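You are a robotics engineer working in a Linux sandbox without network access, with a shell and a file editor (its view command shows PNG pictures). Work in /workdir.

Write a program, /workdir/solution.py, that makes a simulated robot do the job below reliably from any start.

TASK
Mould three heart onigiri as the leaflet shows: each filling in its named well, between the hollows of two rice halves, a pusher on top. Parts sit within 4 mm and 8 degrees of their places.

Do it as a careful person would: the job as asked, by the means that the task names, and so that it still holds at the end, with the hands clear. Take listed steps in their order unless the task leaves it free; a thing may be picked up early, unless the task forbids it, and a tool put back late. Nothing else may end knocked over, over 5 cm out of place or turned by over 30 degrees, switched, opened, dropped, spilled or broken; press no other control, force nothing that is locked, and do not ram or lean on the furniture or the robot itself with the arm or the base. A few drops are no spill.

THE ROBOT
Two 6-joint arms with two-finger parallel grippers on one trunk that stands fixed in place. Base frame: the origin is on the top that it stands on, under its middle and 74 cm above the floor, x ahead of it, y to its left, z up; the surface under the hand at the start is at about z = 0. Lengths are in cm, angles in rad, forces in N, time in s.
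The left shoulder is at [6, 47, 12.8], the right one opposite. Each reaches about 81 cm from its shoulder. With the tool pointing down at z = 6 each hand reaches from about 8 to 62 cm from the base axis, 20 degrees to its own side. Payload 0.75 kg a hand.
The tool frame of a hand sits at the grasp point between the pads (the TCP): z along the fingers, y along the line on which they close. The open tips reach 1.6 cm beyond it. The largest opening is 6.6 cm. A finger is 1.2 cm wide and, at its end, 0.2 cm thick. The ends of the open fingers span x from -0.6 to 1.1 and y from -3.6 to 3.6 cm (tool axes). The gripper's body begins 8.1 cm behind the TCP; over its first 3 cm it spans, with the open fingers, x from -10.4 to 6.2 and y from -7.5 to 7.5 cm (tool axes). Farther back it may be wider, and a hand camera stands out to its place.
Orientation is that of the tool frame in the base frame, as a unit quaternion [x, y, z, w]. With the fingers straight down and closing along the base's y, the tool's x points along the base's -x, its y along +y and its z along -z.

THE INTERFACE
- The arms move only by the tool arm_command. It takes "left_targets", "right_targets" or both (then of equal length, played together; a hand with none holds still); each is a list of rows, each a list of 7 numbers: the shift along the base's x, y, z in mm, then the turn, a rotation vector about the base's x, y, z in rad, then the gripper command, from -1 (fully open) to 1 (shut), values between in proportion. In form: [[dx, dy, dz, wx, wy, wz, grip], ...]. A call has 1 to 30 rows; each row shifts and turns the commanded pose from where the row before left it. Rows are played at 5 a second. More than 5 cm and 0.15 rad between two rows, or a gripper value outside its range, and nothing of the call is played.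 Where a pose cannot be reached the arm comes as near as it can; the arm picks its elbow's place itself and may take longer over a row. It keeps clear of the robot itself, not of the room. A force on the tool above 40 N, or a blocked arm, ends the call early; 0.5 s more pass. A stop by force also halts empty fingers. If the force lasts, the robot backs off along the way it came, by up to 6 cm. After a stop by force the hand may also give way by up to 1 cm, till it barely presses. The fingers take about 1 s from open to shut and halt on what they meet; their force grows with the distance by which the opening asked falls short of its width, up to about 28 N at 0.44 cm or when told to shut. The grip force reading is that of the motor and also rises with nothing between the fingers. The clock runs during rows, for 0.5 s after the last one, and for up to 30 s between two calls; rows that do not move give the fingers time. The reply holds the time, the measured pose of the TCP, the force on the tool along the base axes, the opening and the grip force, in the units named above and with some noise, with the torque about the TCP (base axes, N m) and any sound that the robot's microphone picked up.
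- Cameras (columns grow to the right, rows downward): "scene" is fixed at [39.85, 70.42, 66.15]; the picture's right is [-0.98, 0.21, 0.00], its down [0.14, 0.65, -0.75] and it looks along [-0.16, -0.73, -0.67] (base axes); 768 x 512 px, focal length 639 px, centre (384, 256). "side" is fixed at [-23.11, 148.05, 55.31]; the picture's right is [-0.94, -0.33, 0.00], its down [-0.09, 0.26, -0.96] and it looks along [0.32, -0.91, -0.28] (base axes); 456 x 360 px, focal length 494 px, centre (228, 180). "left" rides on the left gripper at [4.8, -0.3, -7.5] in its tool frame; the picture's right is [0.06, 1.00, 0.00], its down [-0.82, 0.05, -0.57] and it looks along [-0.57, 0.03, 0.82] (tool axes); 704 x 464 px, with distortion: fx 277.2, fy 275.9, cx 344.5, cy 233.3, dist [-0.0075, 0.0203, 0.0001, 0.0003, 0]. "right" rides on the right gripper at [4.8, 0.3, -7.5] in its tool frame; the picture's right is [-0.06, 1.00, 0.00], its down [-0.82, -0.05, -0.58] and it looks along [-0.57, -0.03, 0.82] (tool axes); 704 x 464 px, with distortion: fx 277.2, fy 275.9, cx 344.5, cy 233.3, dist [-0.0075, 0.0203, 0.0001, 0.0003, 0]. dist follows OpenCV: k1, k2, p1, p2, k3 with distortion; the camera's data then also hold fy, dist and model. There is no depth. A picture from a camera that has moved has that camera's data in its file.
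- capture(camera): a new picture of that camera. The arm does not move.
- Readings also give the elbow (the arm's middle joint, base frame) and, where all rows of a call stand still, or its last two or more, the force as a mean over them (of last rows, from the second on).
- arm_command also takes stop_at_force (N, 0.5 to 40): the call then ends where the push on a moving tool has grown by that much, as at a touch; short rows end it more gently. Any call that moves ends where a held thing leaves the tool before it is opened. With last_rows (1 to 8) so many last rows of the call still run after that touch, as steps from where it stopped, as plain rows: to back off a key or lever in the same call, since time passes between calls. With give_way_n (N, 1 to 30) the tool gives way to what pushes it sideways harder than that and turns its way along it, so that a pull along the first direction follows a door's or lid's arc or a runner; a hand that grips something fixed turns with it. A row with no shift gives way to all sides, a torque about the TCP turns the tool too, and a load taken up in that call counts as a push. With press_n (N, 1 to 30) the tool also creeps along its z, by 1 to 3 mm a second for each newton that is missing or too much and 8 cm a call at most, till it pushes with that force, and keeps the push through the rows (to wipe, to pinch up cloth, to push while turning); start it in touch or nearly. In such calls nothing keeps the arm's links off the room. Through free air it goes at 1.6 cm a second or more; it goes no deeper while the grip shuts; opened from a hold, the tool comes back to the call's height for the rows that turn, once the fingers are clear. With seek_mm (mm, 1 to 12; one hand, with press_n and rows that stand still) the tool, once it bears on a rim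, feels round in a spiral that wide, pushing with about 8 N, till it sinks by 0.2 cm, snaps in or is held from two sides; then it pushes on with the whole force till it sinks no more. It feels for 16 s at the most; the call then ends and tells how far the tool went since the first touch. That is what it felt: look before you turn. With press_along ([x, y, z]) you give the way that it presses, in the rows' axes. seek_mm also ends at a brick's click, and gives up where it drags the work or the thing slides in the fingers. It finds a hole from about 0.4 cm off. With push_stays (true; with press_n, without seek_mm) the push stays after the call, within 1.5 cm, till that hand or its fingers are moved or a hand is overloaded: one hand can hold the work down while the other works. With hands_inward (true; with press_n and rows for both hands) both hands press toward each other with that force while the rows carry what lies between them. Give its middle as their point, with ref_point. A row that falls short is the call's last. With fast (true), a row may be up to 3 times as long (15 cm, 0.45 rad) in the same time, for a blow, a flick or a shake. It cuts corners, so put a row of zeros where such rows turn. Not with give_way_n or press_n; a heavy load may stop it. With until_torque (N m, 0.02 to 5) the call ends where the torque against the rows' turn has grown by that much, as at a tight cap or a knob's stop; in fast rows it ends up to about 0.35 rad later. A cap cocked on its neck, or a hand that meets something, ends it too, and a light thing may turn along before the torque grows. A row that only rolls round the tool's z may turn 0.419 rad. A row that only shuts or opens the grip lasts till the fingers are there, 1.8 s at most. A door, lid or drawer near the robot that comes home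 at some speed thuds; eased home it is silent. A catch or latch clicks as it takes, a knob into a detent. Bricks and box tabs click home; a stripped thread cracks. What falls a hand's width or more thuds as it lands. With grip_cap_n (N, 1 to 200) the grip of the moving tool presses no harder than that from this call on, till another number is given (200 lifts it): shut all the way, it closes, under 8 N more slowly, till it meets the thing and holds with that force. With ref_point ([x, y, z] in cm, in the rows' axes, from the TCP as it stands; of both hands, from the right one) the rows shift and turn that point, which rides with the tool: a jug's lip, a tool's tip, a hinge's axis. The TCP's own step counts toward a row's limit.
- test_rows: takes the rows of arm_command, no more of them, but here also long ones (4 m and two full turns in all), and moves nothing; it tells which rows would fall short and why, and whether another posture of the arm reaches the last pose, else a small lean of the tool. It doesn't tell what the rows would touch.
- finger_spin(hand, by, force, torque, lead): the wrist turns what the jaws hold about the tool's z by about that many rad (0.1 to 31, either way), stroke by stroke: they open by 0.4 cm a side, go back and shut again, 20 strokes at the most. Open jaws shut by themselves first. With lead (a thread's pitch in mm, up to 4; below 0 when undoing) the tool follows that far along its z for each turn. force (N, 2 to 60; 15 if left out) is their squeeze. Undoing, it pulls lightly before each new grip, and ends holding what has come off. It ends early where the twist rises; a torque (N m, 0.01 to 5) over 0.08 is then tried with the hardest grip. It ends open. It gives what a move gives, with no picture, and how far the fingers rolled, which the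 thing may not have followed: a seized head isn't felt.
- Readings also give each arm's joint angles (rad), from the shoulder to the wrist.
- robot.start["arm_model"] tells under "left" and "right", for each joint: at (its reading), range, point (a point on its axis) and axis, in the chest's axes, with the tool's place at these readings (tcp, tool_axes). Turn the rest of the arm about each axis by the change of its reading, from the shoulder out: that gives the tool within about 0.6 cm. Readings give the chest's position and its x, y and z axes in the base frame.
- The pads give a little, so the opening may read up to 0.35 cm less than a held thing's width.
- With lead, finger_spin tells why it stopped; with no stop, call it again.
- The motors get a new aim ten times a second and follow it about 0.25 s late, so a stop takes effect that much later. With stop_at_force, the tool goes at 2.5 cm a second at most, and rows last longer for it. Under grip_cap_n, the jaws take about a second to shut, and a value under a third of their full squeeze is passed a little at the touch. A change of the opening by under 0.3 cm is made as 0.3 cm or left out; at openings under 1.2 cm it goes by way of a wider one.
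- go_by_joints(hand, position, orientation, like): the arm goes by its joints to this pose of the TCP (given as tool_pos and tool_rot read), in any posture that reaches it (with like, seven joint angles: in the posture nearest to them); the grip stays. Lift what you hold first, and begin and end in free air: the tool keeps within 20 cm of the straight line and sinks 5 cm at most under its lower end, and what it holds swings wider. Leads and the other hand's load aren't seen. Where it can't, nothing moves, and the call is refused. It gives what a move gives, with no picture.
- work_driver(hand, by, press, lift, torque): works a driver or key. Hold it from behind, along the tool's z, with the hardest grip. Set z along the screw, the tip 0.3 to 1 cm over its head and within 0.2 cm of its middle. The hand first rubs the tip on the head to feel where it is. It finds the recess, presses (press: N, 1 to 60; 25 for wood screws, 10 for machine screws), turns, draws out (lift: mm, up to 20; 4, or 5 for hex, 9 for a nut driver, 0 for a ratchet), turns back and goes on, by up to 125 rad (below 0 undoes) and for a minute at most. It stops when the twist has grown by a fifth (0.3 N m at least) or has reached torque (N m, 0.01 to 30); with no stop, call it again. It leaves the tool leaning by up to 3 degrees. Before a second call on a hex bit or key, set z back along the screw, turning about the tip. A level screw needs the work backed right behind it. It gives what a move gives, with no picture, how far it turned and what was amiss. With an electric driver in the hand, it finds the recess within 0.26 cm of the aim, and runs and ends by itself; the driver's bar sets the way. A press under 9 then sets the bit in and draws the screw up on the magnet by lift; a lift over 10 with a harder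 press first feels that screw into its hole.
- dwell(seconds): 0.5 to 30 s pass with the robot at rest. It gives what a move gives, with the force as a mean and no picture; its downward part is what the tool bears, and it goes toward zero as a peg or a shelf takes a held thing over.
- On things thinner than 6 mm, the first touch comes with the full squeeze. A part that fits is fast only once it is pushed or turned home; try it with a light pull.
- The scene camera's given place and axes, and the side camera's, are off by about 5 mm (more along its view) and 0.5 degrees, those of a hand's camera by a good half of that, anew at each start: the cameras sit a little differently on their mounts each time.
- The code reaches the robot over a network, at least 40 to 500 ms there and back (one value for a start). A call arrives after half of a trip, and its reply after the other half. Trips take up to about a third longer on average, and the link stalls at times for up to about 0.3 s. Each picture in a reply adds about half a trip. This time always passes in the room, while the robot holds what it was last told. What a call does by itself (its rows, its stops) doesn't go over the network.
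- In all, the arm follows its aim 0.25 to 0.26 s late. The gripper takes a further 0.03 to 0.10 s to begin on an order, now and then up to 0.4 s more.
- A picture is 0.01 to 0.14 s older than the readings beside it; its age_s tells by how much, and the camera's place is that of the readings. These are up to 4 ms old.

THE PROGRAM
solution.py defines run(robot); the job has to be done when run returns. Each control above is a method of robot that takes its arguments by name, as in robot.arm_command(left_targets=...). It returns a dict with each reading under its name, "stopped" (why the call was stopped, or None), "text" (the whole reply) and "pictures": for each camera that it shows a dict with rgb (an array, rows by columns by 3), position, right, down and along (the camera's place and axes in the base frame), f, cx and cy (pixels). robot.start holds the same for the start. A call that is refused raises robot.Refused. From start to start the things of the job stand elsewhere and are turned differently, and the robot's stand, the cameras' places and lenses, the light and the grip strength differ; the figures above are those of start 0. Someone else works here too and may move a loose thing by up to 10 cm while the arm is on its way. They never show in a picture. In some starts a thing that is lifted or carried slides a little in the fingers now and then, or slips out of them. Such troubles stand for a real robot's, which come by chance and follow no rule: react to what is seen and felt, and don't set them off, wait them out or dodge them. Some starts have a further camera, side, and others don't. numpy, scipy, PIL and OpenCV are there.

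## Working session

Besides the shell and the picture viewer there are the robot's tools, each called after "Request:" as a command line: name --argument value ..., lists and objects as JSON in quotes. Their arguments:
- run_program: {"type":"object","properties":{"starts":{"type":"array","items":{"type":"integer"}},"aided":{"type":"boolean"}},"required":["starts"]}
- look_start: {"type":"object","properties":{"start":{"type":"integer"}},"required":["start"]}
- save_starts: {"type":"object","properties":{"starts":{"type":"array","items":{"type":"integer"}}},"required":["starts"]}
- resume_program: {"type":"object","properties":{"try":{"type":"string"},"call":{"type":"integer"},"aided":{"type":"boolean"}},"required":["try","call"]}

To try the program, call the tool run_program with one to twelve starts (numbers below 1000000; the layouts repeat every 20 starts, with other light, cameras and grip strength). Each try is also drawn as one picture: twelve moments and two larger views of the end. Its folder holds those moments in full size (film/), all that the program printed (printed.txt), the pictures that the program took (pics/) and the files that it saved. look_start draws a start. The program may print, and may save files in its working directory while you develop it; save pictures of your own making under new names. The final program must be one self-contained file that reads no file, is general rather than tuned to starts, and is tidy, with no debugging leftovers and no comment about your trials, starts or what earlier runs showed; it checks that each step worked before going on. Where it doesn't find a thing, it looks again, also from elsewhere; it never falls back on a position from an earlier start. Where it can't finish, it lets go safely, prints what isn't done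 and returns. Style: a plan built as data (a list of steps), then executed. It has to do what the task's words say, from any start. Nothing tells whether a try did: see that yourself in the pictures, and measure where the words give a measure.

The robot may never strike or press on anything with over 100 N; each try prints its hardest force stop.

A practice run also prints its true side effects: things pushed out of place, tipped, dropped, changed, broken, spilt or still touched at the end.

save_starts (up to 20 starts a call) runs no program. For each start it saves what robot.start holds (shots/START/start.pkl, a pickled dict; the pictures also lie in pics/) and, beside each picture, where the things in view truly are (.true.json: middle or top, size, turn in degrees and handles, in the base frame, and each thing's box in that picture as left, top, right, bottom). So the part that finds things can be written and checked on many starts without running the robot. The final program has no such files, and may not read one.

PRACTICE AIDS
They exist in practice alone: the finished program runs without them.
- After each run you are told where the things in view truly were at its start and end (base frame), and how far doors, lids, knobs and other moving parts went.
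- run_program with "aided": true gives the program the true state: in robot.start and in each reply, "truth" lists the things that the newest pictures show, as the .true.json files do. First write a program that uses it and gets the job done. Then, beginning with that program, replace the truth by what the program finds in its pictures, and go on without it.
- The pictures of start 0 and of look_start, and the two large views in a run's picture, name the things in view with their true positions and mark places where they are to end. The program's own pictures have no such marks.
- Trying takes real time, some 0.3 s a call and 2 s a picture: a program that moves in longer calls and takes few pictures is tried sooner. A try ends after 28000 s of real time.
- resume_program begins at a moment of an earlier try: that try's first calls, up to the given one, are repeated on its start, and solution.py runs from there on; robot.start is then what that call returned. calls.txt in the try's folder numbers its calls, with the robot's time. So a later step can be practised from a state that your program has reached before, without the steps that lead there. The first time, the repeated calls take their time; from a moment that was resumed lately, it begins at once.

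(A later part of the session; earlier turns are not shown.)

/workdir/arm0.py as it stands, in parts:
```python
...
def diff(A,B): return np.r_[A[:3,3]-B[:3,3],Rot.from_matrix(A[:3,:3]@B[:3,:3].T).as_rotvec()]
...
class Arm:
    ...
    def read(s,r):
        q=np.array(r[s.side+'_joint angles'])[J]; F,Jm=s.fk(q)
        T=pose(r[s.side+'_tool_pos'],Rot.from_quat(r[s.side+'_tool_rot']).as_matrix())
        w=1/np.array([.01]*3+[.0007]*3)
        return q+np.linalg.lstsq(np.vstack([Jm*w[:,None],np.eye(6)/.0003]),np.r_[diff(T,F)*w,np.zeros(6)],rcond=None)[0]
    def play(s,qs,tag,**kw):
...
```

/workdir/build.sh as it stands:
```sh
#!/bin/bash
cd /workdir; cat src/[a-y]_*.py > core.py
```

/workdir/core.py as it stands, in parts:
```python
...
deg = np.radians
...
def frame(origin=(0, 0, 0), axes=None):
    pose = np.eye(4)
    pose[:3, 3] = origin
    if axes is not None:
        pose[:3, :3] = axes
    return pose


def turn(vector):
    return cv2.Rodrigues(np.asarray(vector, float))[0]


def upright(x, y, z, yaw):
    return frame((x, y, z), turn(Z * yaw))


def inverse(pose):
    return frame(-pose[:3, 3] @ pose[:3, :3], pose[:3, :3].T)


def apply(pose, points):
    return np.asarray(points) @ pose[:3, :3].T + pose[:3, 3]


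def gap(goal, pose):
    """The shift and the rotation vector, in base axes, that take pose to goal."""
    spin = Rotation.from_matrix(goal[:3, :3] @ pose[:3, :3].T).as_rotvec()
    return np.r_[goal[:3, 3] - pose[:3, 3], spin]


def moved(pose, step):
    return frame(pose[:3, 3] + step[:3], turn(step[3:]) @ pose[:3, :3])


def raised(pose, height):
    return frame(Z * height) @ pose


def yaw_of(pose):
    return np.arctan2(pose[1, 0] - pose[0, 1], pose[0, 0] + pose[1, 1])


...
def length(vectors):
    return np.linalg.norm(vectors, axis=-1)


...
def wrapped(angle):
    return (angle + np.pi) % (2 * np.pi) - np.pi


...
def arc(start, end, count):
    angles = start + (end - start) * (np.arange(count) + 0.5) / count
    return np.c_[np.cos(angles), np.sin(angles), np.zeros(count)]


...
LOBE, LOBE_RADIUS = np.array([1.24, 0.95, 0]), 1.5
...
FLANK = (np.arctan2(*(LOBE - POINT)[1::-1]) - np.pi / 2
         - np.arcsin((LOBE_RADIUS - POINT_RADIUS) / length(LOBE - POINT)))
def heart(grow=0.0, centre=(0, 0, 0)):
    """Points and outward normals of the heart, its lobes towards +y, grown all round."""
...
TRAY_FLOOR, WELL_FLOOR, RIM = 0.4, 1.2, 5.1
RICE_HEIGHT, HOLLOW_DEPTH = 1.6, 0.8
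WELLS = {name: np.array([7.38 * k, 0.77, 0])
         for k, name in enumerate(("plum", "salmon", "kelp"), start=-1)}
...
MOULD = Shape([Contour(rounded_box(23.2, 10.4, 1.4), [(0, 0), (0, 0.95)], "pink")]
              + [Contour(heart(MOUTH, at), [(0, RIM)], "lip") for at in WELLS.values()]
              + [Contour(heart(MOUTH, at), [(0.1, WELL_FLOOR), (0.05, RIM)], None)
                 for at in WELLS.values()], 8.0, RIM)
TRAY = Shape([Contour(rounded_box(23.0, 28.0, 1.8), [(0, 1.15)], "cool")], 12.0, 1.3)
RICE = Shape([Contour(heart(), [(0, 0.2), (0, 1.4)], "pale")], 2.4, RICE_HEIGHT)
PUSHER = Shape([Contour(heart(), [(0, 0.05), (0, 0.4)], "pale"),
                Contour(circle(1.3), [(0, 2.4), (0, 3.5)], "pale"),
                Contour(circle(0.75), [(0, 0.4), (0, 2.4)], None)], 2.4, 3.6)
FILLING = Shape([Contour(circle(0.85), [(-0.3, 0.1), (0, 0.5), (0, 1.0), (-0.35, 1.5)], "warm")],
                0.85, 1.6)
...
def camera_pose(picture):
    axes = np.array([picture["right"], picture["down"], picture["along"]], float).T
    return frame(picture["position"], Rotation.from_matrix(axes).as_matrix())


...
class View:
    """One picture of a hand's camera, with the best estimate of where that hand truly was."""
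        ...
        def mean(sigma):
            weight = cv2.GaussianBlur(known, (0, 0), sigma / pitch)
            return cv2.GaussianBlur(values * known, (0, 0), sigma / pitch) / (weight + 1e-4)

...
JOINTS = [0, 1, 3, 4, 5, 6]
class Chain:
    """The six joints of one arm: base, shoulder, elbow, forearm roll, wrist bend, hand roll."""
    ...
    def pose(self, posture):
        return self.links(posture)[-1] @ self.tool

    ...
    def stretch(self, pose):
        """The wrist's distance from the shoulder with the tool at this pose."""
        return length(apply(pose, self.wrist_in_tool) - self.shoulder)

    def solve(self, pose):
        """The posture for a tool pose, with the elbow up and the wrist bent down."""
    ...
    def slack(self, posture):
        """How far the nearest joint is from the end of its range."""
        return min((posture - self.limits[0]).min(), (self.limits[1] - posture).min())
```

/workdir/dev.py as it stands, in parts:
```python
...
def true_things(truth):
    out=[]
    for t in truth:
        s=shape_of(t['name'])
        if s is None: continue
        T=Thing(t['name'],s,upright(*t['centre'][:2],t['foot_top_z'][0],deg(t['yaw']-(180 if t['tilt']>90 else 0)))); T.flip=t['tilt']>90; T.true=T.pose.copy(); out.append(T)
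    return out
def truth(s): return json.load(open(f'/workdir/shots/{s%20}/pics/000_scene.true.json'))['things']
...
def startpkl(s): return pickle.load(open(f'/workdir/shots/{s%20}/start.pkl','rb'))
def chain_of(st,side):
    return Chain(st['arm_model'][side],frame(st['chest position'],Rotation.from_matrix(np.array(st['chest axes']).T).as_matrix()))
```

```bash
cd /workdir && cat > tmp/plan1.py <<'E'
from dev import *
def aimed(heading,tilt): return turn(Z*heading)@turn(-Y*tilt)@np.diag([1,-1,-1.])
def grip_pose(centre,heading,tilt,tip):
    R=aimed(heading,tilt); p=np.array(centre,float)-R@[0.2,0,1.55]; p[2]=tip-(R@[-0.22,0,1.8])[2]
    return frame(p,R)
def box(x,y,z,n=(4,4,2)): return np.stack(np.meshgrid(*[np.linspace(*b,k) for b,k in zip((x,y,z),n)]),-1).reshape(-1,3)
BODY=np.vstack([box((-10.4,6.2),(-3,3),(-8.1,-12),(8,3,2)),box((-4,3),(-7.5,7.5),(-8.1,-11),(3,7,2)),box((-2.5,2),(-6,6),(-4,-6),(2,5,2)),box((-3.5,3.5),(-3.5,3.5),(-14,-23),(2,2,3))])
def clearance(P,things):
    c=[P[:,2].min()-1.3,((50+0.56*P[:,2]-P[:,0])*0.87)[abs(P[:,1]+2)<27].min(initial=99)]
    for t in things:
        L=apply(inverse(t.pose),P)
        if t.shape is MOULD: d=np.maximum(abs(L[:,:2]-[0,.77])-[10.6,3],0); h=t.h
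        elif t.shape is TRAY: continue
        else: d=np.maximum(length(L[:,:2])-t.shape.radius-.5,0)[:,None]; h=t.shape.height
        c.append(length(np.c_[d,np.maximum(L[:,2]-h,0)]).min())
    return min(c)
def cost(c,T,things):
    q=c.solve(T); st=max(c.stretch(T),c.stretch(raised(T,4))); cl=clearance(apply(T,BODY),things); sl=c.slack(q)
    if st>58.5 or sl<0.12 or q[4]<0.25 or cl<1.0: return np.inf,None
    return (max(st-53,0)/3)**2+(max(.35-sl,0)/.15)**2+(max(3-cl,0))**2+(max(.6-q[4],0)/.2)**2,(round(st,1),round(sl,2),round(cl,1),np.round(q,2))
n=np.array([np.cos(FLANK),np.sin(FLANK),0]); M=np.array([-1,1,1])
ctr=LOBE*M+n*LOBE[0]*n[0]
rice=[(ctr,FLANK+k) for k in (np.pi/2,-np.pi/2)]+[(ctr*M,np.pi-FLANK+k) for k in (np.pi/2,-np.pi/2)]
rice2=[((0,.95,0),k) for k in (np.pi/2,-np.pi/2)]
rnd=[((0,0,0),deg(a)) for a in range(0,360,15)]
for s in range(20):
    st=startpkl(s); things=true_things(truth(s)); mould=[t for t in things if t.shape is MOULD][0]; mould.h=RIM
    print('start',s,np.round(np.degrees(yaw_of(mould.pose))))
    for kind,side,grips,tip,z in (('up','left',rice,.95,4.3),('down','left',rice,.95,4.3),('fill','right',rnd[::2],.6,3.5),('push','right',rnd[::2],2.6,4.4)):
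        c=chain_of(st,side); out=[]
        mould.h=8 if kind=='push' else RIM
        for w,at in WELLS.items():
            place=mould.pose@frame(at+Z*z); best=(np.inf,)
            parts=[t for t in things if (kind=='up' and t.shape is RICE and not t.flip) or (kind=='down' and t.shape is RICE and t.flip) or (kind=='fill' and w in t.name) or (kind=='push' and t.shape is PUSHER)]
            worst=[]
            for p in parts:
              best=(np.inf,0,0)
              for ce,h in grips:
                for tilt in range(0,45,5):
                    G=grip_pose(ce,h,deg(tilt),tip)
                    a,ia=cost(c,place@G,things)
                    if a==np.inf: continue
                    b,ib=cost(c,p.pose@G,[t for t in things if t is not p])
                    tot=a+b+(tilt/20)**2
                    if tot<best[0]: best=(tot,tilt,ia[0])
              worst.append('%.1f/%d/%.0f'%best)
            out.append(' '.join(worst))
        print('   ',kind,' | '.join(out))
E
PYTHONPATH=. python tmp/plan1.py
```

```text
Traceback (most recent call last):
  File "/workdir/tmp/plan1.py", line 1, in <module>
    from dev import *
  File "/workdir/dev.py", line 2, in <module>
    from core import *
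  File "/workdir/core.py", line 7, in <module>
    import cv2
ModuleNotFoundError: No module named 'cv2'
```

```bash
cd /workdir && echo $PYTHONPATH; PYTHONPATH=.:$PYTHONPATH python tmp/plan1.py
```

```text
start 0 -70.0
    up 0.0/0/50 0.0/0/50 0.0/0/50 | 0.9/15/55 0.9/15/55 2.0/0/57 | 5.3/25/57 4.9/25/57 4.6/25/57
    down 0.0/0/50 0.0/0/50 0.0/0/51 | 0.6/15/53 0.6/15/53 0.5/10/54 | 4.9/25/57 4.9/25/57 4.1/25/57
    fill 0.7/15/54 | 0.0/0/53 | 0.0/0/49
    push 1.1/20/54 1.1/20/54 0.8/15/54 | 0.1/5/53 0.1/5/53 0.1/5/53 | 0.0/0/50 0.0/0/50 0.0/0/50
start 1 -150.0
    up 0.5/10/55 0.5/10/55 0.5/10/55 | 0.5/10/54 0.5/10/54 0.5/10/54 | 0.5/10/55 0.8/15/54 0.8/15/54
    down 0.5/10/55 0.5/10/55 0.5/10/55 | 0.5/10/54 0.5/10/54 0.5/10/54 | 0.8/15/54 0.8/15/54 0.8/15/54
    fill 2.3/20/56 | 0.3/10/54 | 0.0/0/51
    push 2.4/25/56 2.4/25/56 2.4/25/56 | 0.5/10/55 0.5/10/55 0.5/10/55 | 0.0/0/52 0.0/0/52 0.0/0/52
start 2 -80.0
    up 0.0/0/53 0.0/0/53 0.0/0/53 | 1.6/20/53 2.7/20/53 3.1/20/53 | 6.2/25/58 6.2/25/58 5.7/30/57
    down 0.0/0/53 0.0/0/53 0.0/0/53 | 1.2/15/55 1.1/15/55 0.9/15/55 | 6.2/25/58 6.0/25/58 5.2/25/58
    fill 1.4/20/55 | 0.2/5/54 | 0.0/0/51
    push 1.3/20/55 1.8/25/54 1.6/20/55 | 0.3/10/54 0.3/10/54 0.3/10/54 | 0.0/0/52 0.0/0/52 0.0/0/52
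start 3 -88.0
    up 0.0/0/52 0.0/0/52 0.0/0/52 | 1.1/15/53 2.9/15/58 3.1/0/58 | 3.8/20/58 4.3/25/56 4.1/25/56
    down 0.0/0/52 0.0/0/52 0.0/0/52 | 0.9/15/53 0.8/15/53 0.6/15/53 | 3.8/20/58 3.7/20/58 3.2/25/56
    fill 2.6/15/56 | 0.1/5/54 | 0.0/0/50
    push 1.7/25/54 1.7/25/54 1.7/25/54 | 0.3/10/53 0.2/10/53 0.3/10/53 | 0.0/0/51 0.0/0/51 0.0/0/51
start 4 42.0
    up 0.8/15/54 0.8/15/54 1.9/15/56 | 0.2/10/53 0.2/10/53 0.4/5/55 | 0.1/5/53 0.1/5/53 0.1/5/53
    down 0.8/15/54 0.8/15/54 1.9/20/56 | 0.2/10/53 0.2/10/53 0.4/5/55 | 0.1/5/53 0.1/5/53 0.1/5/53
    fill 0.0/0/47 | 0.0/0/53 | 0.8/15/54
    push 0.0/0/48 0.0/0/48 0.0/0/48 | 0.1/5/53 0.1/5/53 0.1/5/53 | 1.0/20/54 1.0/20/54 1.0/20/54
start 5 -91.0
    up 0.0/0/51 0.0/0/51 0.0/0/51 | 0.3/10/53 1.6/15/56 1.7/10/56 | 2.4/20/56 inf/0/0 inf/0/0
    down 0.0/0/51 0.0/0/51 0.0/0/51 | 1.6/15/56 1.6/15/56 1.6/15/56 | inf/0/0 inf/0/0 3.1/25/55
    fill 0.7/15/54 | 0.0/0/52 | 0.0/0/46
    push 0.8/15/54 0.8/15/54 0.8/15/54 | 0.0/0/53 0.0/0/53 0.0/0/53 | 0.0/0/48 0.0/0/48 0.0/0/48
start 6 -96.0
    up 0.0/0/52 0.0/0/52 0.0/0/52 | 1.0/15/52 2.5/0/58 2.5/0/58 | 2.3/25/55 3.8/25/55 5.1/25/55
    down 0.0/0/52 0.0/0/52 0.0/0/52 | 1.8/20/50 2.5/0/58 2.5/0/58 | 3.0/20/56 inf/0/0 inf/0/0
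    fill 0.8/15/54 | 0.0/0/53 | 0.0/0/47
    push 1.0/20/53 1.0/20/53 1.0/20/53 | 0.1/5/53 0.1/5/53 0.1/5/53 | 0.0/0/48 0.0/0/48 0.0/0/48
start 7 -93.0
    up 0.5/0/55 0.5/0/55 0.5/0/55 | 2.2/20/53 1.8/20/53 6.4/30/50 | 5.2/25/58 3.1/30/56 7.2/30/56
    down 0.5/0/55 0.5/0/55 0.5/0/55 | 4.0/20/53 2.8/20/53 2.0/20/53 | 6.0/25/58 5.7/25/58 4.9/25/58
    fill 3.1/15/57 | 0.2/5/54 | 0.0/0/50
    push 1.9/25/55 1.9/25/55 1.9/25/55 | 0.3/10/54 0.3/10/54 0.3/10/54 | 0.0/0/51 0.0/0/51 0.0/0/51
start 8 170.0
    up inf/0/0 inf/0/0 inf/0/0 | 3.8/30/49 3.8/30/49 3.8/30/49 | 1.2/0/56 1.2/0/56 1.2/0/56
    down inf/0/0 inf/0/0 inf/0/0 | 3.8/30/49 3.8/30/49 3.8/30/49 | 1.2/0/56 1.1/15/55 1.0/15/55
    fill 0.1/5/54 | 0.0/0/52 | 0.0/0/50
    push 0.2/10/53 0.2/10/53 0.2/10/53 | 0.0/0/53 0.0/0/53 0.0/0/53 | 0.0/0/52 0.0/0/52 0.0/0/52
start 9 -77.0
    up 0.0/0/52 0.0/0/52 0.0/0/52 | 0.7/15/54 2.2/20/56 2.4/15/57 | 5.1/25/57 6.3/25/57 5.8/30/56
    down 0.0/0/52 0.0/0/52 0.0/0/52 | 1.6/15/54 1.1/15/54 0.6/15/54 | 5.2/25/57 5.2/25/57 4.4/25/57
    fill 1.8/20/56 | 0.3/10/53 | 0.0/0/52
    push 2.1/25/55 2.0/20/55 1.5/20/55 | 0.5/10/54 0.5/10/54 0.5/10/54 | 0.0/0/52 0.0/0/52 0.0/0/52
start 10 15.0
    up 0.1/5/53 0.1/5/53 0.1/5/53 | 0.2/10/53 0.2/10/53 0.3/5/54 | 0.6/15/53 0.6/15/53 0.7/10/55
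    down 0.1/5/53 0.1/5/53 0.1/5/53 | 0.2/10/53 0.2/10/53 0.2/10/53 | 0.6/15/53 0.6/15/53 0.6/15/53
    fill 0.0/0/52 | 0.3/10/54 | 1.1/20/54
    push 0.0/0/53 0.0/0/53 0.0/0/53 | 0.5/10/54 0.5/10/54 0.5/10/55 | 1.5/20/55 1.5/20/55 1.5/20/55
start 11 -88.0
    up 0.0/0/51 0.0/0/51 0.0/0/51 | 0.9/15/51 0.3/10/53 1.9/5/57 | 2.6/20/56 2.8/20/56 4.4/25/54
    down 0.0/0/51 0.0/0/51 0.0/0/51 | 1.5/15/56 1.3/15/51 0.7/15/51 | 3.0/20/56 2.7/20/56 2.2/20/56
    fill 1.2/20/54 | 0.1/5/53 | 0.0/0/49
    push 1.5/20/55 1.5/20/55 1.5/20/55 | 0.2/5/54 0.2/5/54 0.2/5/54 | 0.0/0/50 0.0/0/50 0.0/0/50
start 12 -29.0
    up 0.0/0/50 0.0/0/50 0.0/0/50 | 0.4/10/53 0.4/10/53 0.5/10/53 | 1.8/25/54 1.8/25/54 4.3/15/58
    down 0.0/0/50 0.0/0/50 0.0/0/50 | 0.4/10/53 0.4/10/53 0.4/10/53 | 1.8/25/54 1.8/25/54 1.8/25/54
    fill 0.8/15/54 | 0.7/15/54 | 0.7/15/54
    push 1.1/20/54 1.1/20/54 0.9/15/55 | 0.9/15/55 0.9/15/55 0.9/15/55 | 1.0/15/55 1.0/15/55 1.0/15/55
start 13 -178.0
    up 1.8/20/54 1.8/20/54 1.8/20/54 | 0.6/15/53 0.6/15/53 0.6/15/53 | 0.2/5/54 0.2/5/54 0.2/5/54
    down 1.8/20/54 1.8/20/54 1.8/20/54 | 0.6/15/53 0.6/15/53 0.6/15/53 | 0.2/5/54 0.2/5/54 0.2/5/54
    fill 0.4/10/54 | 0.0/0/53 | 0.0/0/50
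    push 0.5/10/54 0.5/10/54 0.5/10/54 | 0.1/5/52 0.1/5/52 0.1/5/52 | 0.0/0/51 0.0/0/51 0.0/0/51
start 14 -82.0
    up 0.0/0/53 0.0/0/53 0.0/0/53 | 0.7/15/54 3.4/25/57 3.8/15/58 | 5.0/25/58 inf/0/0 inf/0/0
    down 0.0/0/53 0.0/0/53 0.0/0/53 | 3.4/25/57 3.4/25/57 2.1/20/53 | inf/0/0 inf/0/0 5.4/25/58
    fill 1.1/20/54 | 0.1/5/53 | 0.0/0/49
    push 1.3/20/54 1.1/20/54 1.1/20/54 | 0.1/5/54 0.1/5/54 0.1/5/54 | 0.0/0/50 0.0/0/50 0.0/0/50
start 15 -82.0
    up 0.0/0/50 0.0/0/50 0.0/0/50 | 0.3/10/53 0.9/15/55 0.9/15/55 | 2.7/20/56 8.2/35/58 inf/0/0
    down 0.0/0/50 0.0/0/50 0.0/0/50 | 0.9/15/55 0.9/15/55 0.9/15/55 | 5.7/25/55 4.0/25/55 2.6/20/56
    fill 0.9/15/55 | 0.0/0/54 | 0.0/0/48
    push 1.2/20/54 1.2/20/54 1.1/20/54 | 0.1/5/53 0.1/5/53 0.1/5/53 | 0.0/0/50 0.0/0/50 0.0/0/50
start 16 -78.0
    up 0.4/10/54 1.7/15/56 3.0/0/58 | 3.1/20/57 inf/0/0 inf/0/0 | 12.8/40/58 inf/0/0 inf/0/0
    down 1.7/15/56 1.7/15/56 2.3/20/50 | inf/0/0 inf/0/0 3.3/25/56 | inf/0/0 inf/0/0 inf/0/0
    fill 1.0/15/55 | 0.1/5/53 | 0.0/0/50
    push 1.3/20/55 1.2/20/53 1.1/20/53 | 0.1/5/54 0.2/5/54 0.2/5/54 | 0.0/0/51 0.0/0/51 0.0/0/51
start 17 -89.0
    up 0.8/0/56 0.8/0/56 0.8/0/56 | 1.8/20/54 inf/0/0 inf/0/0 | 6.0/30/57 inf/0/0 inf/0/0
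    down 0.8/0/56 0.8/0/56 0.8/0/56 | 5.1/25/52 3.1/20/54 1.7/20/54 | 8.3/25/58 6.8/25/58 5.8/25/58
    fill 4.3/20/57 | 0.7/10/54 | 0.0/0/52
    push 2.6/25/56 2.6/25/56 2.6/25/56 | 0.6/15/54 0.6/15/53 0.6/15/53 | 0.0/0/53 0.0/0/53 0.0/0/53
start 18 -90.0
    up 0.1/0/54 0.1/0/54 0.1/0/54 | 1.5/15/54 2.7/20/52 2.9/20/52 | 5.1/25/57 5.1/25/57 4.9/25/57
    down 0.1/0/54 0.1/0/54 0.1/0/54 | 1.1/15/54 1.0/15/54 0.9/15/54 | 4.9/25/57 4.9/25/57 4.1/25/57
    fill 1.1/20/54 | 0.1/5/53 | 0.0/0/49
    push 1.5/20/55 1.5/20/55 1.5/20/55 | 0.2/5/54 0.2/5/54 0.2/5/54 | 0.0/0/50 0.0/0/50 0.0/0/50
start 19 -91.0
    up 0.2/0/54 0.2/0/54 0.2/0/54 | 2.2/15/54 5.9/25/50 5.9/30/48 | 4.3/25/56 6.7/25/56 6.0/30/54
    down 0.2/0/54 0.2/0/54 0.2/0/54 | 3.8/20/52 2.9/20/52 2.2/20/52 | 4.8/25/56 4.7/25/56 3.8/25/56
    fill 4.5/25/57 | 0.8/15/54 | 0.0/0/53
    push 3.7/30/56 3.7/30/56 3.7/30/56 | 1.1/20/54 1.1/20/54 1.0/15/55 | 0.1/5/53 0.1/5/53 0.1/5/53
```

```bash
cd /workdir && python - <<'E'
exec(open('tmp/plan1.py').read().split('for s in range(20)')[0])
import copy
fam={'flank':rice,'cleft':[((0,0,0),k) for k in (0,np.pi)],'side':[((0,.95,0),k+a) for k in (np.pi/2,-np.pi/2) for a in (-.3,0,.3)],
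 'point':[((-.5*s,-.05,0),s*deg(22)+k) for s in (1,-1) for k in (0,np.pi)]}
rng=np.random.default_rng(1)
st=startpkl(0); c=chain_of(st,'left'); res=[]
for i in range(150):
    things=true_things(truth(rng.integers(20))); mould=[t for t in things if t.shape is MOULD][0]; mould.h=RIM
    if i%2: mould.pose=upright(rng.uniform(27,38),rng.uniform(-7,1),0,deg(rng.uniform(-100,-70)))
    else: mould.pose=upright(rng.uniform(27,36),rng.uniform(-5,1),0,rng.uniform(-3.14,3.14))
    at=max(WELLS.values(),key=lambda a:length(apply(mould.pose,a)-c.shoulder)); place=mould.pose@frame(at+Z*4.3)
    parts=[t for t in things if t.shape is RICE]; row=[]
    for name,grips in fam.items():
      for sg in (1,-1):
        best=np.full(7,np.inf)
        for ce,h in grips:
            for tilt in range(0,41,5):
                G=grip_pose(ce,h,sg*deg(tilt),.95); a,ia=cost(c,place@G,things)
                if a==np.inf: continue
                a+=(tilt/20)**2; best[6]=min(best[6],a)
                for k,p in enumerate(parts):
                    if a<best[k]: best[k]=min(best[k],a+cost(c,p.pose@G,[t for t in things if t is not p])[0])
        row.append(best)
    res.append(row)
res=np.array(res); names=[n+s for n in fam for s in '+-']
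def rep(sel):
    r=res[:,[names.index(n) for n in sel]].min(1)
    print(sel,'pair inf %.2f'%np.mean(np.isinf(r[:,:6])),'>6 %.2f'%np.mean(r[:,:6]>6),'place inf %.2f'%np.mean(np.isinf(r[:,6])),'median %.1f'%np.median(r[:,:6]))
for sel in (['flank+'],['flank-'],['flank+','flank-'],['flank+','cleft+'],['flank+','side+'],['flank+','point+'],['flank+','cleft+','side+'],['flank+','cleft+','side+','point+'],['flank-','side-'],names): rep(sel)
E
```

```text
['flank+'] pair inf 0.27 >6 0.42 place inf 0.05 median 5.2
['flank-'] pair inf 0.18 >6 0.32 place inf 0.00 median 4.3
['flank+', 'flank-'] pair inf 0.13 >6 0.27 place inf 0.00 median 3.9
['flank+', 'cleft+'] pair inf 0.01 >6 0.10 place inf 0.00 median 3.2
['flank+', 'side+'] pair inf 0.17 >6 0.31 place inf 0.00 median 4.3
['flank+', 'point+'] pair inf 0.03 >6 0.13 place inf 0.00 median 3.3
['flank+', 'cleft+', 'side+'] pair inf 0.01 >6 0.10 place inf 0.00 median 3.0
['flank+', 'cleft+', 'side+', 'point+'] pair inf 0.00 >6 0.05 place inf 0.00 median 2.7
['flank-', 'side-'] pair inf 0.14 >6 0.29 place inf 0.00 median 4.0
['flank+', 'flank-', 'cleft+', 'cleft-', 'side+', 'side-', 'point+', 'point-'] pair inf 0.00 >6 0.01 place inf 0.00 median 2.5
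```

```bash
cd /workdir && cat > src/e_hand.py <<'E'


# ---------------------------------------------------------------- the hand, its grips and its room

def lattice(*spans):
    ticks = [np.linspace(low, high, count) for low, high, count in spans]
    return np.stack(np.meshgrid(*ticks), -1).reshape(-1, 3)


HAND_BODY = np.vstack([lattice((-10.4, 6.2, 8), (-3, 3, 3), (-12, -8.1, 2)),
                       lattice((-4, 3, 3), (-7.5, 7.5, 7), (-11, -8.1, 2)),
                       lattice((-2.5, 2, 2), (-6, 6, 5), (-6, -4, 2)),
                       lattice((-3.5, 3.5, 2), (-3.5, 3.5, 2), (-23, -14, 3))])
TIP, PAD = np.array([-0.22, 0, 1.8]), np.array([0.2, 0, 1.55])
WIDE_OPEN = 6.6
LEAFLET_FOOT, LEAFLET_LEAN, LEAFLET_SPAN = 50.0, 0.56, (-29, 25)
POLE = np.array([0, 2])


def fingers(opening):
    """Points along the outer edges of both fingers, in the tool frame."""
    up = np.linspace(0, 3.6, 13)
    return np.vstack([np.c_[x, sign * (opening / 2 + 0.17 + 0.47 * up), TIP[2] - up]
                      for sign in (-1, 1) for x in (-0.22 - 0.38 * up, 0.83 + 0.19 * up)])


def pointing(heading, tilt):
    """Tool axes with the camera towards the heading and the tips leaning that way."""
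    return turn(Z * heading) @ turn(-Y * tilt) @ np.diag([1.0, -1.0, -1.0])


def heading_of(pose):
    return np.arctan2(-pose[0, 1], pose[1, 1]) + np.pi


def distance_to(things, points):
    """How near any of the points comes to any of the things."""
    nearest = np.inf
    for thing in things:
        local = apply(inverse(thing.pose), points)
        if thing.shape is MOULD:
            aside = length(np.maximum(abs(local - WELLS["salmon"])[:, :2] - (10.7, 3.1), 0))
        else:
            aside = np.maximum(length(local[:, :2]) - 1.2 * thing.shape.radius, 0)
        above = np.maximum(local[:, 2] - thing.shape.height, 0)
        nearest = min(nearest, np.hypot(aside, above).min())
    return nearest


def room_around(pose, things):
    """The free space round the hand's body: to the trays, leaflet, camera pole and things."""
    points = apply(pose, HAND_BODY)
    x, y, z = points.T
    leaflet = np.maximum((LEAFLET_FOOT + LEAFLET_LEAN * z - x) / np.hypot(1, LEAFLET_LEAN),
                         np.maximum(LEAFLET_SPAN[0] - y, y - LEAFLET_SPAN[1]) + 1.5)
    return min(z.min() - TRAY.height, leaflet.min(), length(points[:, :2] - POLE).min() - 7,
               distance_to(things, points))


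def strain(chain, pose, things):
    """0 for an easy pose, rising as reach, joint range or room run out, infinite beyond them."""
    posture = chain.solve(pose)
    reserves = np.array([(58.8 - chain.stretch(pose)) / 5.5, (chain.slack(posture) - 0.1) / 0.25,
                         (posture[4] - 0.25) / 0.35, (room_around(pose, things) - 1.0) / 2.0])
    return np.inf if reserves.min() < 0 else 4 * np.sum(np.maximum(1 - reserves, 0) ** 2)


Pinch = namedtuple("Pinch", "centre heading width cost")
Handling = namedtuple("Handling", "pinches tips opening force")


def heart_pinches():
    normal = arc(FLANK, FLANK, 1)[0]
    half = LOBE[0] * normal[0]
    centre = LOBE * [-1, 1, 1] + half * normal
    flanks = [Pinch(centre * [sign, 1, 1], sign * FLANK + side, 2 * (half + LOBE_RADIUS), 0)
              for sign in (1, -1) for side in (np.pi / 2, -np.pi / 2)]
    return flanks + [Pinch(np.zeros(3), heading, 4.7, 2) for heading in (0, np.pi)]


def round_pinches(width):
    return [Pinch(np.zeros(3), deg(heading), width, 0) for heading in range(0, 360, 15)]


HANDLING = {id(RICE): Handling(heart_pinches(), 0.95, WIDE_OPEN, 4),
            id(FILLING): Handling(round_pinches(1.7), 0.6, 3.6, 3),
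            id(PUSHER): Handling(round_pinches(2.5), 2.5, 4.6, 8)}
RELEASE = 0.7


def grip_pose(pinch, tilt, tips):
    """The tool's pose in the frame of the part that it pinches with its tips at that height."""
    axes = pointing(pinch.heading, tilt)
    x, y, _ = pinch.centre - axes @ PAD
    return frame((x, y, tips - axes[2] @ TIP), axes)


def release_height(grip, width, seat):
    """How low a held part gets over its seat in a well before the fingers near the mould."""
    points = apply(grip, fingers(width + RELEASE))
    wall, outward = heart(0.15)
    nearest = length(points[:, None, :2] - wall[:, :2]).argmin(1)
    inside = ((wall[nearest] - points) * outward[nearest]).sum(1) > 0.2
    return max(seat, (np.where(inside, WELL_FLOOR + RICE_HEIGHT, RIM) + 0.2 - points[:, 2]).max())
E
cat > src/f_arm.py <<'E'


# ---------------------------------------------------------------- one arm

class Trouble(Exception):
    """A move or a check did not go as it should."""


PLAY = np.array([0.005, 0.042, 0.018, 0.007, 0.011, 0.006])
TOLERANCE = np.array([0.04, 0.04, 0.08, deg(0.8), deg(0.8), deg(0.6)])
HAND_DOUBT = np.array([0, 0, 0.8, deg(4), deg(4), 0])


def glide(start, goal, spin=0.0):
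    """Poses from start to goal that turn about the vertical by spin on the way."""
    step = gap(frame(goal[:3, 3], turn(-Z * spin) @ goal[:3, :3]), start)
    count = int(max(length(step[:3]) / 3.5, (length(step[3:]) + abs(spin)) / 0.125)) + 1
    return [moved(moved(start, step * k / count), np.r_[0, 0, 0, Z * spin * k / count])
            for k in range(1, count + 1)]


class Arm:
    """Steers one arm joint by joint, so that each joint's sag and play can be made up for.

    `posture` is what the motors read, `aim` what they were last told, and `offset` how far the
    pictures show the tool to lie from where it is read.
    """

    def __init__(self, robot, side):
        self.robot, self.side = robot, side
        start = robot.start
        axes = Rotation.from_matrix(np.array(start["chest axes"]).T).as_matrix()
        self.chain = Chain(start["arm_model"][side], frame(start["chest position"], axes))
        self.posture, self.aim = self.chain.home, self.chain.home
        self.sag, self.play, self.way = np.zeros(6), PLAY.copy(), np.zeros(6)
        self.offset, self.doubt = np.zeros(6), HAND_DOUBT
        self.nominal_mount = inverse(self.chain.tool) @ camera_pose(start["pictures"][side])
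        self.mount = self.nominal_mount
        self.grip, self.opening = -1.0, start[side + "_grip_width"]
        self.outward = np.sign(self.chain.shoulder[1])

    @property
    def tool(self):
        return moved(self.chain.pose(self.posture), self.offset)

    def posture_for(self, pose):
        return self.chain.solve(moved(pose, -self.offset))

    def send(self, aims, **options):
        """Plays the postures as rows and takes the readings."""
        rows = []
        for aim in aims:
            size = gap(self.chain.pose(aim), self.chain.pose(self.aim))
            count = int(max(length(size[:3]) / 4.7, length(size[3:]) / 0.143)) + 1
            poses = [self.chain.pose(q) for q in np.linspace(self.aim, aim, count + 1)]
            rows += [[*(gap(b, a) * [10, 10, 10, 1, 1, 1]).tolist(), self.grip]
                     for a, b in zip(poses, poses[1:])]
            self.aim = aim
        for first in range(0, len(rows), 30):
            options[self.side + "_targets"] = rows[first:first + 30]
            reply = self.robot.arm_command(**options)
            self.opening = reply[self.side + "_grip_width"]
            self.posture = np.array(reply[self.side + "_joint angles"])[JOINTS]
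            if reply["stopped"]:
                self.aim, self.doubt = self.posture, HAND_DOUBT
                raise Trouble(f"the {self.side} arm stopped: {reply['stopped']}")

    def follow(self, postures):
        """Moves through the postures, each joint led by its sag and half its play."""
        before, former_way = self.posture, self.way
        aims, reached, aim = [], self.posture, self.aim
        for posture in postures:
            moving = abs(posture - reached) > 0.0005
            self.way = np.where(moving, np.sign(posture - reached), self.way)
            reached = np.where(moving, posture, reached)
            aim = np.where(moving, posture - self.sag + self.way * self.play / 2, aim)
            aims.append(aim)
        self.send(aims + aims[-1:])
        travel = length(self.posture - before)
        self.doubt = np.minimum(self.doubt + HAND_DOUBT * travel, HAND_DOUBT)
        surprise = np.where(reached != before, self.posture - reached, 0)
        growth = np.where((self.way == -former_way) & (travel < 0.15), -self.way * surprise, 0)
        growth = np.clip(self.play + growth, 0.3 * PLAY, 1.6 * PLAY) - self.play
        self.play = self.play + growth
        self.sag = self.sag + surprise + self.way * growth / 2

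    def settle(self, goal, tries=4):
        """Brings the tool to a pose nearby; shoulder and elbow rest where the others will do."""
        for _ in range(tries):
            error = gap(goal, self.tool) / TOLERANCE
            if abs(error).max() < 1:
                return
            jacobian = self.chain.jacobian(self.posture) / TOLERANCE[:, None]
            posture = self.posture_for(goal)
            for used in ([1, 0, 0, 1, 1, 1], [1, 1, 0, 1, 1, 1]):
                step = np.linalg.lstsq(jacobian * used, error, rcond=None)[0]
                if abs(error).max() < 12 and abs(jacobian @ step - error).max() < 0.7:
                    posture = self.posture + step * used
                    break
            count = int(length(gap(goal, self.tool)[:3]) / 1.0) + 1
            self.follow(np.linspace(self.posture, posture, count + 1)[1:])

    def routes(self, goal, height):
        """Ways up to that height, across and down, which turn the hand at different places."""
        start = self.tool
        up, over = (raised(pose, max(height - pose[2, 3], 0)) for pose in (start, goal))
        spin = wrapped(heading_of(goal) - heading_of(start))
        hub = np.array([30, 24 * self.outward, max(up[2, 3], over[2, 3])])
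        for place in (None, up[:3, 3], over[:3, 3], hub):
            first, last = (pose if place is None else frame(place, pose[:3, :3])
                           for pose in (up, over))
            for way_round in (spin, spin - np.copysign(2 * np.pi, spin)):
                yield (glide(start, up) + glide(up, first) + glide(first, last, way_round)
                       + glide(last, over) + glide(over, goal))

    def travel(self, goal, height, things):
        """Goes to a far pose by the easiest route; what the hand holds stays level."""
        best, least = None, np.inf
        for route in self.routes(goal, height):
            postures = np.array([self.posture] + [self.posture_for(pose) for pose in route])
            if len(route) / 30 < least and abs(np.diff(postures, axis=0)).max() < 0.6:
                away = [pose for pose in route if length(gap(pose, self.tool)[:2]) > 1
                        or length(gap(pose, self.tool)[3:]) > 0.1] or [goal]
                cost = len(route) / 30 + max(strain(self.chain, pose, things) for pose in away)
                if cost < least:
                    best, least = postures, cost
        if best is None:
            raise Trouble(f"the {self.side} arm has no free way")
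        self.follow(best[1:][np.r_[abs(np.diff(best[:-1], axis=0)).max(1) > 1e-4, True]])

    def set_opening(self, opening):
        self.grip = float(np.clip(1 - 2 * opening / WIDE_OPEN, -1, 1))
        self.send([self.aim] * 2)

    def squeeze(self, force):
        self.grip = 1.0
        self.send([self.aim] * 4, grip_cap_n=force)

    def look(self):
        picture = self.robot.capture(camera=self.side)["pictures"][self.side]
        self.posture = self.chain.solve(camera_pose(picture) @ inverse(self.nominal_mount))
        return View(picture, self.tool, self.mount, self.opening)

    def fit(self, view, spreads, others=(), reaches=(8, 5, 3, 2.5)):
        """Fits things to a picture just taken, and learns the tool's true height and lean."""
        self.doubt = view.fit(spreads, self.doubt + 0.06 * HAND_DOUBT, others, reaches)[0]
        self.offset = gap(view.tool, self.chain.pose(self.posture))
E
./build.sh; python - <<'E'
from dev import *
for h in (0,1,-2): print(wrapped(heading_of(frame((0,0,0),pointing(h,.4)))))
H=HANDLING[id(RICE)]
for p in H.pinches: print(p, release_height(grip_pose(p,.4,H.tips),p.width,1.2))
H=HANDLING[id(FILLING)]
for t in (0,10,20,30): print(t,np.array([release_height(grip_pose(p,deg(t),H.tips),p.width,2.0) for p in H.pinches]))
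E
```

```text
0.0
1.0
-2.0
Pinch(centre=array([-0.57,  0.33,  0.  ]), heading=np.float64(0.8235574728331585), width=np.float64(4.819249090056585), cost=0) 4.35
Pinch(centre=array([-0.57,  0.33,  0.  ]), heading=np.float64(-2.3180351807566346), width=np.float64(4.819249090056585), cost=0) 4.35
Pinch(centre=array([0.57, 0.33, 0.  ]), heading=np.float64(2.3180351807566346), width=np.float64(4.819249090056585), cost=0) 4.35
Pinch(centre=array([0.57, 0.33, 0.  ]), heading=np.float64(-0.8235574728331585), width=np.float64(4.819249090056585), cost=0) 4.35
Pinch(centre=array([0., 0., 0.]), heading=0, width=4.7, cost=2) 4.35
Pinch(centre=array([0., 0., 0.]), heading=3.141592653589793, width=4.7, cost=2) 4.35
0 [3.8 4.1 4.1 3.8 4.1 4.1 3.8 4.1 4.1 3.8 4.1 4.1 3.8 4.1 4.1 3.8 4.1 4.1 4.1 4.1 4.1 3.8 4.1 4.1]
10 [3.87 3.91 3.91 3.87 4.15 4.15 3.87 4.15 4.15 3.87 3.91 3.91 3.87 4.15 4.15 3.87 3.91 3.91 3.6  3.91 3.91 3.87 4.15 4.15]
20 [3.97 3.73 3.74 3.97 4.21 4.21 3.97 4.21 4.21 3.97 3.74 3.73 3.97 4.21 4.21 3.97 3.74 3.74 3.14 3.74 3.74 3.97 4.21 4.21]
30 [4.09 3.89 3.69 4.09 4.29 4.29 4.09 4.29 4.29 4.09 3.69 3.89 4.09 4.29 4.29 4.09 3.69 3.31 3.28 3.31 3.69 4.09 4.29 4.29]
```

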